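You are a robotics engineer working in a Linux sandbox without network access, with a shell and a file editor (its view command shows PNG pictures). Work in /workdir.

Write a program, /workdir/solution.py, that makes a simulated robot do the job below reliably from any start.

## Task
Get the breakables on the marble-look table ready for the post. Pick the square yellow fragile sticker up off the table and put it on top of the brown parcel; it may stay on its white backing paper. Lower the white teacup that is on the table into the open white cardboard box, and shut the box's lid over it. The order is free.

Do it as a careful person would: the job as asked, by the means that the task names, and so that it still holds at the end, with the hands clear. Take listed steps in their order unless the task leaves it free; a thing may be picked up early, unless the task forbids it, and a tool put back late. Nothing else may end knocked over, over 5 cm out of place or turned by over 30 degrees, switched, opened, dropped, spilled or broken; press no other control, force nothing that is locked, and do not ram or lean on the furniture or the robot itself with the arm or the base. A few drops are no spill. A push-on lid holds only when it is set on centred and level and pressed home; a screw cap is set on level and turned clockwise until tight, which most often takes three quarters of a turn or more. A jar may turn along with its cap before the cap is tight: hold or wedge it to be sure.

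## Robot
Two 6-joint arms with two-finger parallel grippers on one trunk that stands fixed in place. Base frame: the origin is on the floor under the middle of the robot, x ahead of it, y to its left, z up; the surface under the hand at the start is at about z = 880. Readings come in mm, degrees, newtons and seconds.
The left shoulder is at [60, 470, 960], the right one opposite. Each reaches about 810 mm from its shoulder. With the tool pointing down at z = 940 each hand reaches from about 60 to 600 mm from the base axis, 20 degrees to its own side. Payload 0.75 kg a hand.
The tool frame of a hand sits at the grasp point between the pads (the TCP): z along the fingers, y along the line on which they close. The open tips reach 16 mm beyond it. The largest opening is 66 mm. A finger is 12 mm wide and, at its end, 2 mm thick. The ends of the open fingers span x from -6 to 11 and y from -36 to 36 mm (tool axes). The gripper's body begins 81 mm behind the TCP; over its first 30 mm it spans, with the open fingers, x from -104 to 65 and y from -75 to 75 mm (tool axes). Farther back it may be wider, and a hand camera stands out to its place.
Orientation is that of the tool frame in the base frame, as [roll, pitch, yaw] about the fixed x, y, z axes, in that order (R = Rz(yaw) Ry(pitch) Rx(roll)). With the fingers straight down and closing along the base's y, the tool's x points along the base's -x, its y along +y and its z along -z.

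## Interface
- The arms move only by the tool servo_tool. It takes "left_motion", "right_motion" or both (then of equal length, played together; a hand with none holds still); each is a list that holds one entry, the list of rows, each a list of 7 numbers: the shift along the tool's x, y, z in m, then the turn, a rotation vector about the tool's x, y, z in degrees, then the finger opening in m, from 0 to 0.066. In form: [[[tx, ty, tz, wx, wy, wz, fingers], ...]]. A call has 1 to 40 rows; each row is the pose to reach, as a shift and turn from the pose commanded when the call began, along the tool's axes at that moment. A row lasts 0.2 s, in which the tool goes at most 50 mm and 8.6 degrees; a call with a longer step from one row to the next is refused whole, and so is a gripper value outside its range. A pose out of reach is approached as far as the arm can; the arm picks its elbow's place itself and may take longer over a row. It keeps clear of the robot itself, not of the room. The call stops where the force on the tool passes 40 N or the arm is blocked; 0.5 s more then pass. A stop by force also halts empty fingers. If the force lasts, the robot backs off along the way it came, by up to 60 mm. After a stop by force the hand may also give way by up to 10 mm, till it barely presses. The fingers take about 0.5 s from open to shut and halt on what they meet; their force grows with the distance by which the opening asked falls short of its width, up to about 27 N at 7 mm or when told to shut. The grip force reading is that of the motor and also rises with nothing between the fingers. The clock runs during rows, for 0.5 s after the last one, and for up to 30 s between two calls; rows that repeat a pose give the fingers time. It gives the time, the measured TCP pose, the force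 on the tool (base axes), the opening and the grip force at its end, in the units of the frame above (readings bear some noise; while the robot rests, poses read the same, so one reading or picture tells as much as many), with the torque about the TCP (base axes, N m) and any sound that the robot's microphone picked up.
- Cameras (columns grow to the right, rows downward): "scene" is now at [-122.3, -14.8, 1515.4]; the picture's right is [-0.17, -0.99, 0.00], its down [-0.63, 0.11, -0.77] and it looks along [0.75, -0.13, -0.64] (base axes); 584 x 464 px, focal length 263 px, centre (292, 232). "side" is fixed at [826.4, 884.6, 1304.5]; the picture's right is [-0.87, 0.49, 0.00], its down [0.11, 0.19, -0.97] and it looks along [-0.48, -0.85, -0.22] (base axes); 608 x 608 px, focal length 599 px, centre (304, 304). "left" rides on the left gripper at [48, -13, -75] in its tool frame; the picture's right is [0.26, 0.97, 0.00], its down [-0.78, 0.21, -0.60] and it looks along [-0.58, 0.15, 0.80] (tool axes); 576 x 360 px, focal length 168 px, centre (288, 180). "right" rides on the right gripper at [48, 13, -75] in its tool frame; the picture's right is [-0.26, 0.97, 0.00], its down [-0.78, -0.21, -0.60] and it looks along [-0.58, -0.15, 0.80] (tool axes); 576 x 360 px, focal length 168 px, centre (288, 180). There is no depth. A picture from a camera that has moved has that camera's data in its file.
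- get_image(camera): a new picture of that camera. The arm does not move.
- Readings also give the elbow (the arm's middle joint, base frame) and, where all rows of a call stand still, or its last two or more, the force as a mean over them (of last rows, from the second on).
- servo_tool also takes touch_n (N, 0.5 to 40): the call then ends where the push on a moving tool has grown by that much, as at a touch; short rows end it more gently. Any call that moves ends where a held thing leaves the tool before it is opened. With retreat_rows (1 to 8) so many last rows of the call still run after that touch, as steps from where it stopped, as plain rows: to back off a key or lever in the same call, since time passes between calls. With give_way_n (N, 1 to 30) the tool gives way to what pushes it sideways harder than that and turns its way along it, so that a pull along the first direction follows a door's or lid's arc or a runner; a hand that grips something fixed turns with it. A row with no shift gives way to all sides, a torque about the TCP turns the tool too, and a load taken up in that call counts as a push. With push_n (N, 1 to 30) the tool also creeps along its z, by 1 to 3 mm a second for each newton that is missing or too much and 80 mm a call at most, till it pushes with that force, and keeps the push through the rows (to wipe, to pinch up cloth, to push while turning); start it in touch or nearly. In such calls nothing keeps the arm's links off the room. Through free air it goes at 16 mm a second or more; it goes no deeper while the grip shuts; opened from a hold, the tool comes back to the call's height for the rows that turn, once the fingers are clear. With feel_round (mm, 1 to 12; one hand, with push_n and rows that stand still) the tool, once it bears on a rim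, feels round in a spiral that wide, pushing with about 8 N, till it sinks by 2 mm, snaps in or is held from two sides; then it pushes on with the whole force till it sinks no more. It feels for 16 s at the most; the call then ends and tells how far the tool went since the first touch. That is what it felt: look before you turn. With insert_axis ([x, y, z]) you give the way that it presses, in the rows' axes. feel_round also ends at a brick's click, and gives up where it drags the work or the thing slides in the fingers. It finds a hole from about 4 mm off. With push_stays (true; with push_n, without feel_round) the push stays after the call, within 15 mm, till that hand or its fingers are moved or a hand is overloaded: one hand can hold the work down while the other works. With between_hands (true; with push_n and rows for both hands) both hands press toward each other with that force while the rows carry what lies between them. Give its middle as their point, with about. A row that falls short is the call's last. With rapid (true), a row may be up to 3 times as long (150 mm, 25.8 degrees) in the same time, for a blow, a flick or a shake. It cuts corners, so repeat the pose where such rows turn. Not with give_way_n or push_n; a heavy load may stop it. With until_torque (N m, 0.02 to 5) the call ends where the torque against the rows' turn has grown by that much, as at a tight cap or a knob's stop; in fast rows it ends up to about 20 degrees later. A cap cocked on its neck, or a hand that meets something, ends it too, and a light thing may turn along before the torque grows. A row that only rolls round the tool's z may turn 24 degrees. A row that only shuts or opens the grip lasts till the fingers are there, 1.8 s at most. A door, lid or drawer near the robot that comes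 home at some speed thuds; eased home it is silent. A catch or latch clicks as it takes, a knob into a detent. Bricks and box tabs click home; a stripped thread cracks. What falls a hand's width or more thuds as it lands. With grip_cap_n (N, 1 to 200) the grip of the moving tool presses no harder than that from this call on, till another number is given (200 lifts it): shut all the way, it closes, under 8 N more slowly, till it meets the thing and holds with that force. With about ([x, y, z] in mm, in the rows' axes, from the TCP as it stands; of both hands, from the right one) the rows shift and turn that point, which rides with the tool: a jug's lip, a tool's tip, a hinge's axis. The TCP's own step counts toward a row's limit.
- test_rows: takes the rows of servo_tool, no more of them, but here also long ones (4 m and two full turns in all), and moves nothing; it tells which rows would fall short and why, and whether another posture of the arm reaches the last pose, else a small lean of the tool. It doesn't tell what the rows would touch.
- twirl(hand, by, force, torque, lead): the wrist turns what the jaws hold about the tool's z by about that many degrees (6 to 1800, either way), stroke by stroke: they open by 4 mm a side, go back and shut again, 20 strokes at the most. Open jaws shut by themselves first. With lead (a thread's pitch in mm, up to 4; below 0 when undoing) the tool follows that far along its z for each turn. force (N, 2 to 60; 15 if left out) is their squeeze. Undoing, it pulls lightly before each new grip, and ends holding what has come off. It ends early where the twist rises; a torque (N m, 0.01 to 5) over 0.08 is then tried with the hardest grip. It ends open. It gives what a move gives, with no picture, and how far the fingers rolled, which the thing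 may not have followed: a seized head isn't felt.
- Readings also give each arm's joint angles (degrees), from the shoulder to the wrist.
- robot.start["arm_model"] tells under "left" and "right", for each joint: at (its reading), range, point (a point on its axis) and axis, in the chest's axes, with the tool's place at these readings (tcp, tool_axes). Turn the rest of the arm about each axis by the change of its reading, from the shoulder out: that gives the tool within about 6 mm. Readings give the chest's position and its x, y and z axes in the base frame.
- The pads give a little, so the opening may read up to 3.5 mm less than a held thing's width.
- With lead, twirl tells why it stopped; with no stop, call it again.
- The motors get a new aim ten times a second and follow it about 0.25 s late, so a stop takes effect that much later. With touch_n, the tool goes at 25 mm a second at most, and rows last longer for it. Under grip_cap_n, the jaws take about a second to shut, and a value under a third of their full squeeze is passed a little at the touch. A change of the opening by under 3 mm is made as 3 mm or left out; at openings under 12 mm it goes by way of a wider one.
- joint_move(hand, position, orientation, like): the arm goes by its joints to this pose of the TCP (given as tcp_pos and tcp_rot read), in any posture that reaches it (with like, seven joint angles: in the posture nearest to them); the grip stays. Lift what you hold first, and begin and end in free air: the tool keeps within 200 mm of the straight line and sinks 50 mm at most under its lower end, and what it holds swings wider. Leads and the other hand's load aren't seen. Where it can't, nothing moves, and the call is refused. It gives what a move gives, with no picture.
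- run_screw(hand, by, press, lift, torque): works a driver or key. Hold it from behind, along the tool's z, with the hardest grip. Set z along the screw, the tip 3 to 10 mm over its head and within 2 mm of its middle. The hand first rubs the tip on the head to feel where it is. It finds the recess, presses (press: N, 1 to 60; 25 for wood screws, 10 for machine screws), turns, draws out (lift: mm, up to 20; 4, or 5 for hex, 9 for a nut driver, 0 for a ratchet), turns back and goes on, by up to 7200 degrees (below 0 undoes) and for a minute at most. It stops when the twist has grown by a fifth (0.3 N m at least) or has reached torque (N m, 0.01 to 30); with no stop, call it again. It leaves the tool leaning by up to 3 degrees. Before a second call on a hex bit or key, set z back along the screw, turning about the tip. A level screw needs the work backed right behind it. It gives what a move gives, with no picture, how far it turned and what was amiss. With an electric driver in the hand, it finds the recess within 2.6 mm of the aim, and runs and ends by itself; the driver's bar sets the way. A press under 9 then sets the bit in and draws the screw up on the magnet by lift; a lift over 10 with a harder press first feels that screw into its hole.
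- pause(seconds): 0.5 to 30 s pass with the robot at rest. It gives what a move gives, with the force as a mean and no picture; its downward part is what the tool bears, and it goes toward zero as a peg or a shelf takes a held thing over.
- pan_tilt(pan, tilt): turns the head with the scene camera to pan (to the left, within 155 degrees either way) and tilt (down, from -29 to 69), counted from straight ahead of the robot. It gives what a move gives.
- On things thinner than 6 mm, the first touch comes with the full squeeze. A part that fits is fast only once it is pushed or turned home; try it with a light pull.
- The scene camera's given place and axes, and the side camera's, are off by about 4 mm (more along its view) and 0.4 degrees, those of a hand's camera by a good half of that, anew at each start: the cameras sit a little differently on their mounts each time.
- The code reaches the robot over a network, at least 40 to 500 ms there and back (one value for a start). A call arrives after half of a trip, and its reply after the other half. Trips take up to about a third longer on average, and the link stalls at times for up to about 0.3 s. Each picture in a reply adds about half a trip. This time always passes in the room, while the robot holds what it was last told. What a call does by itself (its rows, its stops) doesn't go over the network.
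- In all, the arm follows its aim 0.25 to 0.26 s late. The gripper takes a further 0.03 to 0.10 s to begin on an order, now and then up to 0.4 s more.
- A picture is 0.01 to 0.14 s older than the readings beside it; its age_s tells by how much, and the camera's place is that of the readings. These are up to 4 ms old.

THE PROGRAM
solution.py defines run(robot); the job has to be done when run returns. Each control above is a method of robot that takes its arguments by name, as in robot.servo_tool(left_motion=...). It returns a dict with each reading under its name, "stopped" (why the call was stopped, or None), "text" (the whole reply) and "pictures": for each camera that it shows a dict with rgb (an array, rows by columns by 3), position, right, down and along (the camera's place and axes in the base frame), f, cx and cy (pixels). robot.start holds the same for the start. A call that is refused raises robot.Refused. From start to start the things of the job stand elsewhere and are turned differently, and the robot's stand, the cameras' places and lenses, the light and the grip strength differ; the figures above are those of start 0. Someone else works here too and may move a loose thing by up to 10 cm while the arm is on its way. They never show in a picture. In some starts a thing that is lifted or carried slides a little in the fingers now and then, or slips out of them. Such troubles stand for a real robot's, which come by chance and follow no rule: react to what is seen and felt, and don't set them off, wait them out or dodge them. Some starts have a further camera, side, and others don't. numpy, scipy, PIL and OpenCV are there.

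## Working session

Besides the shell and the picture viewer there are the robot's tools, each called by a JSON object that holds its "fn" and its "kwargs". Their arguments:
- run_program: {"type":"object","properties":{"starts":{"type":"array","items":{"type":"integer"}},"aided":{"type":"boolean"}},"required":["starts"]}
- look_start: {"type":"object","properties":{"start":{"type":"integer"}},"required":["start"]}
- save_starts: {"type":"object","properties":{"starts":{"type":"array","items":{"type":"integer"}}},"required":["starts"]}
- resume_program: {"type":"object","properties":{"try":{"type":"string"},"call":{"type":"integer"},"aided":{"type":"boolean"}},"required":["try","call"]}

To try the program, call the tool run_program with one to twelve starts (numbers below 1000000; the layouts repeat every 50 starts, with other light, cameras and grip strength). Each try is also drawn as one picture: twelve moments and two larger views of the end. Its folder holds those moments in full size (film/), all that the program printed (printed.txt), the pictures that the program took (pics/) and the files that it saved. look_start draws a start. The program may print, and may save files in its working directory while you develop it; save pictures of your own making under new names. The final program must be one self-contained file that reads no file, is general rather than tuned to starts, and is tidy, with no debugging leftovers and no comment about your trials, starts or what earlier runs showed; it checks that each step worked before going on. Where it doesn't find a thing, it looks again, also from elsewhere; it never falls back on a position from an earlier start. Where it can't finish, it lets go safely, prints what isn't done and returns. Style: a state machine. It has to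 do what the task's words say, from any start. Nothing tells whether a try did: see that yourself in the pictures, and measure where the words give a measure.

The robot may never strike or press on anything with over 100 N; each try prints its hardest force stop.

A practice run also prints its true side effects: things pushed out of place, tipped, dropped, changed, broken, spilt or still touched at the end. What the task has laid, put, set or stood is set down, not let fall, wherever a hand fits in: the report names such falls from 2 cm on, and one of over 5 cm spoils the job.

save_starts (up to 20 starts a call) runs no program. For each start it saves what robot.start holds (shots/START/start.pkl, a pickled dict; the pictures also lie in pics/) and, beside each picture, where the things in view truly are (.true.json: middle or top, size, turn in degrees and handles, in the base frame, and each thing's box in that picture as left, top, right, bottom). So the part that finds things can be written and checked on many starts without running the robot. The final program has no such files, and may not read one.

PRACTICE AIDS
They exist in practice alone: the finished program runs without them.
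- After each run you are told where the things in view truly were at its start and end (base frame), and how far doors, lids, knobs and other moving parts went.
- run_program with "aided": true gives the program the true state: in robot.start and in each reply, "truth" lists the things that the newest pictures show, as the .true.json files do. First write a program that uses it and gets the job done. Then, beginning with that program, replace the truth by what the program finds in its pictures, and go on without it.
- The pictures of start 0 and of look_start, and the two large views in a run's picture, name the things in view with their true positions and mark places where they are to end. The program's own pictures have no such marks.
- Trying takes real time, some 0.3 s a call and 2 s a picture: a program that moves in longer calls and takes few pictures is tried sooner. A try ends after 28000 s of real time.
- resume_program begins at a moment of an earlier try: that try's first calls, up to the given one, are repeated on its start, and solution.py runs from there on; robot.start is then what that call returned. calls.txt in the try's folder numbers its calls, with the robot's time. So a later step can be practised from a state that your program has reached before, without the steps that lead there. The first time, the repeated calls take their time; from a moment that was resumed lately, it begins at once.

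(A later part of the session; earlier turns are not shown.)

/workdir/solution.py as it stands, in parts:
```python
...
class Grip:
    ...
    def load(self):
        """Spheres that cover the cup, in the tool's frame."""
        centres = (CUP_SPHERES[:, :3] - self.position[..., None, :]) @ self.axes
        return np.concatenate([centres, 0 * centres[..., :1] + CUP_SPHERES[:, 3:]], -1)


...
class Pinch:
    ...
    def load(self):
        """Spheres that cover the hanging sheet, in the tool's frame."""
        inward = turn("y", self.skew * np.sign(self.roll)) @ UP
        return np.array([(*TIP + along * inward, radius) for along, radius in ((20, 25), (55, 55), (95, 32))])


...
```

{"fn": "run_program", "kwargs": {"starts": [40,41,42,43,44,45,46,47,48,49], "aided": false}}

```text
start 40: the program ran to its end; ended at 271 s after 121 calls; force stops 0; side effects: none; picture: runs/045_start40/film.png
truly, at the start (base frame, mm): fragile sticker middle [500.0, 70.0, 883.0], its own corners [[548.0, 121.0, 884.0], [450.0, 116.0, 895.0], [452.0, 19.0, 884.0], [551.0, 23.0, 893.0]], 100% lying open; small parcel middle [329.0, -93.0, 927.0], turned -101.0 degrees; teacup middle [318.0, -386.0, 911.0], turned -9.0 degrees; white mailer box top [549.0, -334.0, 882.0], turned -16.0 degrees; white mailer box lid middle [572.0, -254.0, 1033.0], turned to 105.0 degrees (shut 0.0, open 115.0); mailer box middle [549.0, -334.0, 917.0], turned -16.0 degrees
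truly, at the end (base frame, mm): fragile sticker middle [335.0, -89.0, 982.0], its own corners [[377.0, -33.0, 975.0], [285.0, -47.0, 988.0], [294.0, -144.0, 995.0], [391.0, -128.0, 997.0]], 100% lying open; small parcel middle [330.0, -95.0, 927.0], turned -101.0 degrees; teacup middle [546.0, -322.0, 914.0], turned 124.0 degrees; white mailer box lid middle [546.0, -347.0, 953.0], turned to -0.0 degrees (shut 0.0, open 115.0); mailer box middle [550.0, -334.0, 917.0], turned -16.0 degrees; white backing paper middle [335.0, -89.0, 982.0], its own corners [[379.0, -30.0, 975.0], [284.0, -45.0, 989.0], [292.0, -146.0, 996.0], [394.0, -129.0, 998.0]], 100% lying open
truly, parts that move: white mailer box lid turns from 0 (shut) to 115 (open) degrees: 105 at the start, -0 to 105 on the way, -0 at the end
state: survey
state: choose
state: find_box
state: find_handle
state: take_cup
state: find_handle
state: take_cup
state: carry_cup
state: lower_cup
state: check_cup
state: push_lid
state: check_lid
state: survey
state: choose
state: find_parcel
state: find_sticker
state: take_sticker
state: carry_sticker
state: lay_sticker
state: check_sticker
state: choose
all done

start 41: the program ran to its end; ended at 247 s after 120 calls; force stops 0; side effects: none; picture: runs/045_start41/film.png
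truly, at the start (base frame, mm): fragile sticker middle [500.0, 20.0, 883.0], its own corners [[548.0, 71.0, 884.0], [450.0, 66.0, 895.0], [452.0, -31.0, 884.0], [551.0, -27.0, 893.0]], 100% lying open; small parcel middle [306.0, -9.0, 927.0], turned -140.0 degrees; teacup middle [316.0, -382.0, 911.0], turned -107.0 degrees; white mailer box top [467.0, -284.0, 882.0], turned -80.0 degrees; white mailer box lid middle [549.0, -270.0, 1033.0], turned to 105.0 degrees (shut 0.0, open 115.0); mailer box middle [467.0, -284.0, 917.0], turned -80.0 degrees
truly, at the end (base frame, mm): fragile sticker middle [308.0, -14.0, 977.0], its own corners [[378.0, -21.0, 981.0], [312.0, 52.0, 990.0], [238.0, -7.0, 979.0], [301.0, -83.0, 986.0]], 100% lying open; small parcel middle [306.0, -9.0, 927.0], turned -140.0 degrees; teacup middle [474.0, -283.0, 914.0], turned -40.0 degrees; white mailer box top [467.0, -284.0, 882.0], turned -80.0 degrees; white mailer box lid middle [454.0, -286.0, 953.0], turned to -0.0 degrees (shut 0.0, open 115.0); mailer box middle [467.0, -284.0, 917.0], turned -80.0 degrees
truly, parts that move: white mailer box lid turns from 0 (shut) to 115 (open) degrees: 105 at the start, -0 to 105 on the way, -0 at the end
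state: survey
state: choose
state: find_box
state: find_handle
state: take_cup
state: carry_cup
state: lower_cup
state: check_cup
state: push_lid
state: check_lid
state: push_lid
state: check_lid
state: survey
state: choose
state: find_parcel
state: find_sticker
state: take_sticker
state: carry_sticker
state: lay_sticker
state: check_sticker
state: choose
all done

start 42: the program ran to its end; ended at 242 s after 121 calls; force stops 0; side effects: none; picture: runs/045_start42/film.png
truly, at the start (base frame, mm): fragile sticker middle [500.0, 120.0, 883.0], its own corners [[548.0, 171.0, 884.0], [450.0, 166.0, 895.0], [452.0, 69.0, 884.0], [551.0, 73.0, 893.0]], 100% lying open; small parcel middle [310.0, 283.0, 927.0], turned -103.0 degrees; teacup middle [269.0, -186.0, 911.0], turned 109.0 degrees; white mailer box top [506.0, -113.0, 882.0], turned 11.0 degrees; white mailer box lid middle [490.0, -31.0, 1033.0], turned to 105.0 degrees (shut 0.0, open 115.0); mailer box middle [506.0, -113.0, 917.0], turned 11.0 degrees
truly, at the end (base frame, mm): fragile sticker middle [307.0, 280.0, 977.0], its own corners [[369.0, 313.0, 980.0], [275.0, 338.0, 990.0], [245.0, 247.0, 979.0], [340.0, 219.0, 987.0]], 100% lying open; small parcel middle [310.0, 282.0, 927.0], turned -103.0 degrees; teacup middle [515.0, -109.0, 914.0], turned -24.0 degrees; white mailer box lid middle [509.0, -126.0, 953.0], turned to -0.0 degrees (shut 0.0, open 115.0); white backing paper middle [307.0, 280.0, 977.0], its own corners [[372.0, 314.0, 980.0], [274.0, 340.0, 992.0], [243.0, 246.0, 979.0], [341.0, 217.0, 988.0]], 100% lying open
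truly, parts that move: white mailer box lid turns from 0 (shut) to 115 (open) degrees: 105 at the start, -0 to 105 on the way, -0 at the end
state: survey
state: choose
state: find_box
state: find_handle
state: take_cup
state: carry_cup
state: lower_cup
state: check_cup
state: push_lid
state: check_lid
state: survey
state: choose
state: find_parcel
state: find_sticker
state: slide_sticker
state: find_sticker
state: take_sticker
state: carry_sticker
state: lay_sticker
state: check_sticker
state: choose
all done

start 43: the program ran to its end; ended at 339 s after 158 calls; force stops 0; side effects: none; picture: runs/045_start43/film.png
truly, at the start (base frame, mm): fragile sticker middle [500.0, 20.0, 883.0], its own corners [[548.0, 71.0, 884.0], [450.0, 66.0, 895.0], [452.0, -31.0, 884.0], [551.0, -27.0, 893.0]], 100% lying open; small parcel middle [318.0, -125.0, 927.0], turned 93.0 degrees; teacup middle [260.0, -414.0, 911.0], turned 137.0 degrees; white mailer box top [502.0, -447.0, 882.0], turned -69.0 degrees; white mailer box lid middle [580.0, -417.0, 1033.0], turned to 105.0 degrees (shut 0.0, open 115.0); mailer box middle [502.0, -447.0, 917.0], turned -69.0 degrees
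truly, at the end (base frame, mm): fragile sticker middle [316.0, -124.0, 977.0], its own corners [[365.0, -73.0, 979.0], [267.0, -77.0, 987.0], [268.0, -175.0, 980.0], [365.0, -169.0, 992.0]], 100% lying open; small parcel middle [319.0, -126.0, 927.0], turned 93.0 degrees; teacup middle [510.0, -449.0, 914.0], turned 70.0 degrees; white mailer box lid middle [497.0, -454.0, 953.0], turned to -0.0 degrees (shut 0.0, open 115.0); mailer box middle [510.0, -449.0, 917.0], turned -69.0 degrees; white backing paper middle [316.0, -124.0, 977.0], its own corners [[367.0, -71.0, 979.0], [264.0, -75.0, 987.0], [266.0, -177.0, 980.0], [367.0, -170.0, 993.0]], 100% lying open
truly, parts that move: white mailer box lid turns from 0 (shut) to 115 (open) degrees: 105 at the start, -0 to 105.2 on the way, -0 at the end
state: survey
state: choose
state: find_box
state: find_handle
state: take_cup
state: carry_cup
state: lower_cup
state: check_cup
state: push_lid
state: check_lid
state: push_lid
state: check_lid
state: survey
state: choose
state: find_parcel
state: find_sticker
state: find_sticker
state: find_sticker
state: slide_sticker
state: find_sticker
state: slide_sticker
state: find_sticker
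state: find_sticker
state: take_sticker
state: carry_sticker
state: lay_sticker
state: check_sticker
state: choose
all done

start 44: the program ran to its end; ended at 222 s after 109 calls; force stops 0; side effects: none; picture: runs/045_start44/film.png
truly, at the start (base frame, mm): fragile sticker middle [500.0, 70.0, 883.0], its own corners [[548.0, 121.0, 884.0], [450.0, 116.0, 895.0], [452.0, 19.0, 884.0], [551.0, 23.0, 893.0]], 100% lying open; small parcel middle [295.0, -115.0, 927.0], turned 124.0 degrees; teacup middle [292.0, -408.0, 911.0], turned -140.0 degrees; white mailer box top [478.0, -393.0, 882.0], turned 140.0 degrees; white mailer box lid middle [424.0, -456.0, 1033.0], turned to 105.0 degrees (shut 0.0, open 115.0); mailer box middle [478.0, -393.0, 917.0], turned 140.0 degrees
truly, at the end (base frame, mm): fragile sticker middle [289.0, -122.0, 977.0], its own corners [[358.0, -132.0, 983.0], [294.0, -57.0, 992.0], [219.0, -112.0, 979.0], [280.0, -191.0, 984.0]], 100% lying open; small parcel middle [295.0, -116.0, 927.0], turned 124.0 degrees; teacup middle [478.0, -392.0, 914.0], turned 177.0 degrees; white mailer box lid middle [489.0, -382.0, 953.0], turned to -0.0 degrees (shut 0.0, open 115.0); mailer box middle [480.0, -393.0, 917.0], turned 140.0 degrees; white backing paper middle [289.0, -122.0, 977.0], its own corners [[361.0, -132.0, 984.0], [294.0, -55.0, 994.0], [217.0, -112.0, 980.0], [279.0, -193.0, 985.0]], 100% lying open
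truly, parts that move: white mailer box lid turns from 0 (shut) to 115 (open) degrees: 105 at the start, -0 to 105 on the way, -0 at the end
state: survey
state: choose
state: find_box
state: find_handle
state: take_cup
state: carry_cup
state: lower_cup
state: check_cup
state: push_lid
state: check_lid
state: survey
state: choose
state: find_parcel
state: find_sticker
state: take_sticker
state: carry_sticker
state: lay_sticker
state: check_sticker
state: choose
all done

start 45: the program ran to its end; ended at 274 s after 142 calls; force stops 0; side effects: none; picture: runs/045_start45/film.png
truly, at the start (base frame, mm): fragile sticker middle [500.0, 70.0, 883.0], its own corners [[548.0, 121.0, 884.0], [450.0, 116.0, 895.0], [452.0, 19.0, 884.0], [551.0, 23.0, 893.0]], 100% lying open; small parcel middle [314.0, 137.0, 927.0], turned 44.0 degrees; teacup middle [346.0, -243.0, 911.0], turned -165.0 degrees; white mailer box top [595.0, -191.0, 882.0], turned -48.0 degrees; white mailer box lid middle [657.0, -136.0, 1033.0], turned to 105.0 degrees (shut 0.0, open 115.0); mailer box middle [595.0, -191.0, 917.0], turned -48.0 degrees
truly, at the end (base frame, mm): fragile sticker middle [312.0, 135.0, 977.0], its own corners [[382.0, 133.0, 981.0], [311.0, 200.0, 993.0], [242.0, 137.0, 979.0], [311.0, 66.0, 986.0]], 100% lying open; small parcel middle [314.0, 136.0, 927.0], turned 44.0 degrees; teacup middle [602.0, -186.0, 914.0], turned 99.0 degrees; white mailer box lid middle [585.0, -200.0, 953.0], turned to -0.0 degrees (shut 0.0, open 115.0); white backing paper middle [312.0, 135.0, 977.0], its own corners [[385.0, 133.0, 981.0], [311.0, 202.0, 995.0], [239.0, 137.0, 979.0], [311.0, 63.0, 987.0]], 100% lying open
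truly, parts that move: white mailer box lid turns from 0 (shut) to 115 (open) degrees: 105 at the start, -0 to 105 on the way, -0 at the end
state: survey
state: choose
state: find_box
state: find_handle
state: take_cup
state: carry_cup
state: lower_cup
state: check_cup
state: push_lid
state: check_lid
state: push_lid
state: check_lid
state: push_lid
state: check_lid
state: survey
state: choose
state: find_parcel
state: find_sticker
state: slide_sticker
state: find_sticker
state: take_sticker
state: carry_sticker
state: lay_sticker
state: check_sticker
state: choose
all done

start 46: the program ran to its end; ended at 233 s after 111 calls; force stops 0; side effects: none; picture: runs/045_start46/film.png
truly, at the start (base frame, mm): fragile sticker middle [500.0, 70.0, 883.0], its own corners [[548.0, 121.0, 884.0], [450.0, 116.0, 895.0], [452.0, 19.0, 884.0], [551.0, 23.0, 893.0]], 100% lying open; small parcel middle [315.0, 282.0, 927.0], turned -128.0 degrees; teacup middle [326.0, -263.0, 911.0], turned -110.0 degrees; white mailer box top [554.0, -116.0, 882.0], turned -149.0 degrees; white mailer box lid middle [597.0, -187.0, 1033.0], turned to 105.0 degrees (shut 0.0, open 115.0); mailer box middle [554.0, -116.0, 917.0], turned -149.0 degrees; white backing paper middle [500.0, 70.0, 883.0], its own corners [[550.0, 123.0, 885.0], [448.0, 118.0, 895.0], [450.0, 16.0, 885.0], [553.0, 21.0, 894.0]], 100% lying open
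truly, at the end (base frame, mm): fragile sticker middle [319.0, 279.0, 977.0], its own corners [[308.0, 348.0, 980.0], [253.0, 267.0, 988.0], [330.0, 209.0, 979.0], [387.0, 290.0, 987.0]], 100% lying open; small parcel middle [313.0, 280.0, 927.0], turned -128.0 degrees; teacup middle [559.0, -120.0, 914.0], turned -113.0 degrees; white mailer box lid middle [547.0, -104.0, 953.0], turned to -0.0 degrees (shut 0.0, open 115.0); white backing paper middle [319.0, 279.0, 977.0], its own corners [[307.0, 351.0, 980.0], [251.0, 267.0, 989.0], [331.0, 206.0, 979.0], [390.0, 291.0, 988.0]], 100% lying open
truly, parts that move: white mailer box lid turns from 0 (shut) to 115 (open) degrees: 105 at the start, -0 to 105 on the way, -0 at the end
state: survey
state: choose
state: find_box
state: find_handle
state: take_cup
state: carry_cup
state: lower_cup
state: check_cup
state: push_lid
state: check_lid
state: survey
state: choose
state: find_parcel
state: find_sticker
state: take_sticker
state: carry_sticker
state: lay_sticker
state: check_sticker
state: choose
all done

start 47: the program ran to its end; ended at 244 s after 132 calls; force stops 0; side effects: none; picture: runs/045_start47/film.png
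truly, at the start (base frame, mm): fragile sticker middle [500.0, 120.0, 883.0], its own corners [[548.0, 171.0, 884.0], [450.0, 166.0, 895.0], [452.0, 69.0, 884.0], [551.0, 73.0, 893.0]], 100% lying open; small parcel middle [328.0, 40.0, 927.0], turned 118.0 degrees; teacup middle [289.0, -345.0, 911.0], turned 81.0 degrees; white mailer box top [601.0, -307.0, 882.0], turned -62.0 degrees; white mailer box lid middle [674.0, -268.0, 1033.0], turned to 105.0 degrees (shut 0.0, open 115.0); mailer box middle [601.0, -307.0, 917.0], turned -62.0 degrees
truly, at the end (base frame, mm): fragile sticker middle [326.0, 25.0, 977.0], its own corners [[395.0, 9.0, 981.0], [339.0, 88.0, 993.0], [258.0, 41.0, 979.0], [311.0, -43.0, 986.0]], 100% lying open; small parcel middle [328.0, 38.0, 927.0], turned 118.0 degrees; teacup middle [608.0, -312.0, 914.0], turned -97.0 degrees; white mailer box top [602.0, -307.0, 882.0], turned -62.0 degrees; white mailer box lid middle [590.0, -313.0, 953.0], turned to -0.0 degrees (shut 0.0, open 115.0)
truly, parts that move: white mailer box lid turns from 0 (shut) to 115 (open) degrees: 105 at the start, -0 to 105 on the way, -0 at the end
state: survey
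state: choose
state: find_box
state: find_handle
state: take_cup
state: find_handle
state: take_cup
state: carry_cup
state: lower_cup
state: check_cup
state: push_lid
state: check_lid
state: push_lid
state: check_lid
state: survey
state: choose
state: find_parcel
state: find_sticker
state: take_sticker
state: carry_sticker
state: lay_sticker
state: check_sticker
state: choose
all done

start 48: the program ran to its end; ended at 217 s after 120 calls; force stops 0; side effects: none; picture: runs/045_start48/film.png
truly, at the start (base frame, mm): fragile sticker middle [500.0, 20.0, 883.0], its own corners [[548.0, 71.0, 884.0], [450.0, 66.0, 895.0], [452.0, -31.0, 884.0], [551.0, -27.0, 893.0]], 100% lying open; small parcel middle [349.0, 168.0, 927.0], turned 177.0 degrees; teacup middle [281.0, -83.0, 911.0], turned -51.0 degrees; white mailer box lid middle [424.0, -279.0, 1033.0], turned to 105.0 degrees (shut 0.0, open 115.0); mailer box middle [497.0, -240.0, 917.0], turned 118.0 degrees; white backing paper middle [500.0, 20.0, 883.0], its own corners [[550.0, 73.0, 885.0], [448.0, 68.0, 895.0], [450.0, -33.0, 885.0], [553.0, -29.0, 894.0]], 100% lying open
truly, at the end (base frame, mm): fragile sticker middle [344.0, 173.0, 978.0], its own corners [[396.0, 219.0, 978.0], [307.0, 213.0, 1003.0], [290.0, 127.0, 978.0], [389.0, 121.0, 987.0]], 100% lying open; small parcel middle [348.0, 169.0, 927.0], turned 177.0 degrees; teacup middle [507.0, -247.0, 914.0], turned -24.0 degrees; white mailer box lid middle [511.0, -233.0, 953.0], turned to -0.0 degrees (shut 0.0, open 115.0); white backing paper middle [344.0, 173.0, 978.0], its own corners [[398.0, 221.0, 979.0], [306.0, 213.0, 1006.0], [288.0, 125.0, 979.0], [391.0, 119.0, 988.0]], 100% lying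 open; mailer box middle [499.0, -239.0, 917.0], turned 118.0 degrees
truly, parts that move: white mailer box lid turns from 0 (shut) to 115 (open) degrees: 105 at the start, -0 to 105 on the way, -0 at the end
state: survey
state: choose
state: find_box
state: find_handle
state: take_cup
state: carry_cup
state: lower_cup
state: check_cup
state: push_lid
state: check_lid
state: survey
state: choose
state: find_parcel
state: find_sticker
state: slide_sticker
state: find_sticker
state: take_sticker
state: carry_sticker
state: lay_sticker
state: check_sticker
state: choose
all done

start 49: the program ran to its end; ended at 243 s after 127 calls; force stops 0; side effects: none; picture: runs/045_start49/film.png
truly, at the start (base frame, mm): fragile sticker middle [500.0, 20.0, 883.0], its own corners [[548.0, 71.0, 884.0], [450.0, 66.0, 895.0], [452.0, -31.0, 884.0], [551.0, -27.0, 893.0]], 100% lying open; small parcel middle [299.0, 114.0, 927.0], turned 154.0 degrees; teacup middle [410.0, -428.0, 911.0], turned -152.0 degrees; white mailer box top [498.0, -182.0, 882.0], turned -158.0 degrees; white mailer box lid middle [530.0, -259.0, 1033.0], turned to 105.0 degrees (shut 0.0, open 115.0); mailer box middle [498.0, -182.0, 917.0], turned -158.0 degrees
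truly, at the end (base frame, mm): fragile sticker middle [292.0, 107.0, 977.0], its own corners [[359.0, 127.0, 980.0], [271.0, 170.0, 990.0], [225.0, 87.0, 979.0], [312.0, 41.0, 987.0]], 100% lying open; small parcel middle [300.0, 114.0, 927.0], turned 154.0 degrees; teacup middle [517.0, -178.0, 914.0], turned 60.0 degrees; white mailer box lid middle [498.0, -167.0, 953.0], turned to -0.0 degrees (shut 0.0, open 115.0); white backing paper middle [292.0, 107.0, 977.0], its own corners [[362.0, 128.0, 980.0], [270.0, 172.0, 992.0], [222.0, 86.0, 979.0], [313.0, 39.0, 988.0]], 100% lying open
truly, parts that move: white mailer box lid turns from 0 (shut) to 115 (open) degrees: 105 at the start, -0 to 105.1 on the way, -0 at the end
state: survey
state: choose
state: find_box
state: find_handle
state: take_cup
state: carry_cup
state: lower_cup
state: check_cup
state: push_lid
state: check_lid
state: survey
state: choose
state: find_parcel
state: find_sticker
state: slide_sticker
state: find_sticker
state: take_sticker
state: carry_sticker
state: lay_sticker
state: check_sticker
state: choose
all done
```

```bash
cd /workdir; ls runs/045_start40/film | tail -5; ls runs/045_start40/pics | grep png | tail -4; python3 - <<'P'
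import cv2,glob,numpy as np,json
ims=[]
for s in range(40,50):
    im=cv2.imread(f'runs/045_start{s}/film.png'); c=im[600:1000,60:580]; c=cv2.resize(c[60:330,20:500],(480,270)); c=np.clip(255*(c/np.percentile(c,99.7))**.8,0,255).astype(np.uint8); cv2.putText(c,str(s),(5,20),0,.7,(0,255,255),2); ims.append(c)
for f in [sorted(p for p in glob.glob('runs/045_start40/pics/*.png') if 'left' in p or 'right' in p)[-1], sorted(glob.glob('runs/045_start40/pics/*scene.png'))[-1]]:
    im=cv2.imread(f); d=json.load(open(f[:-4]+'.json')); v=np.array([330,-95,975])-d['position']; z=v@d['along']; cx=d['cx']+d['f']*(v@d['right'])/z; cy=d['cy']+d['f']*(v@d['down'])/z; k=480/(2*190*d['f']/z)
    c=cv2.warpAffine(im,np.array([[k,0,240-k*cx],[0,k,135-k*cy]]),(480,270),flags=cv2.INTER_CUBIC); c=np.clip(255*(c/np.percentile(c,99.7))**.8,0,255).astype(np.uint8); cv2.putText(c,'40 close',(5,20),0,.7,(0,255,255),2); ims.append(c)
cv2.imwrite('tmp.png',np.vstack([np.hstack(ims[i:i+3]) for i in range(0,12,3)]))
P
cmp solution.py final_v4.py && cmp solution.py runs/045_start40/solution.py && echo same
```

```text
07_144s.png
08_186s.png
09_211s.png
10_227s.png
11_271s.png
122_left.png
123_scene.png
138_left.png
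139_scene.png
same
```

View /workdir/tmp.png

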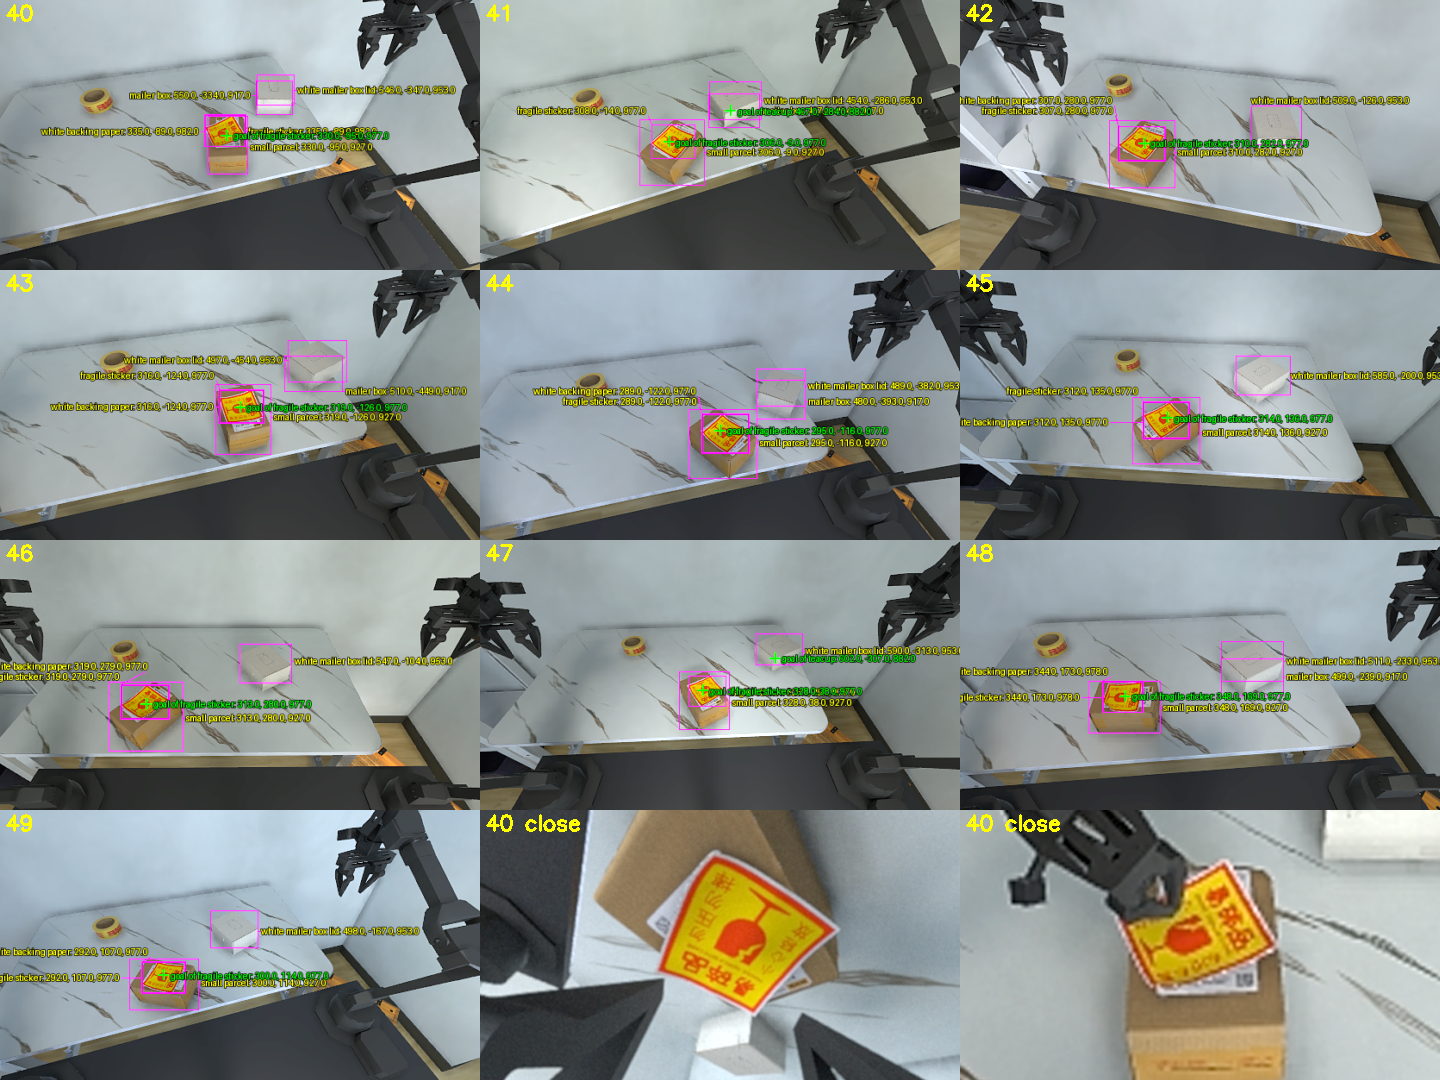

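```bash
cd /workdir && cmp solution.py final_v4.py && echo "same as the tested build" && python3 -m py_compile solution.py && echo compiles && wc -l solution.py && grep -nE "truth|open\(|pickle|imwrite|imread|\.save\(|np\.load" solution.py || true
```

```text
same as the tested build
compiles
1783 solution.py
```

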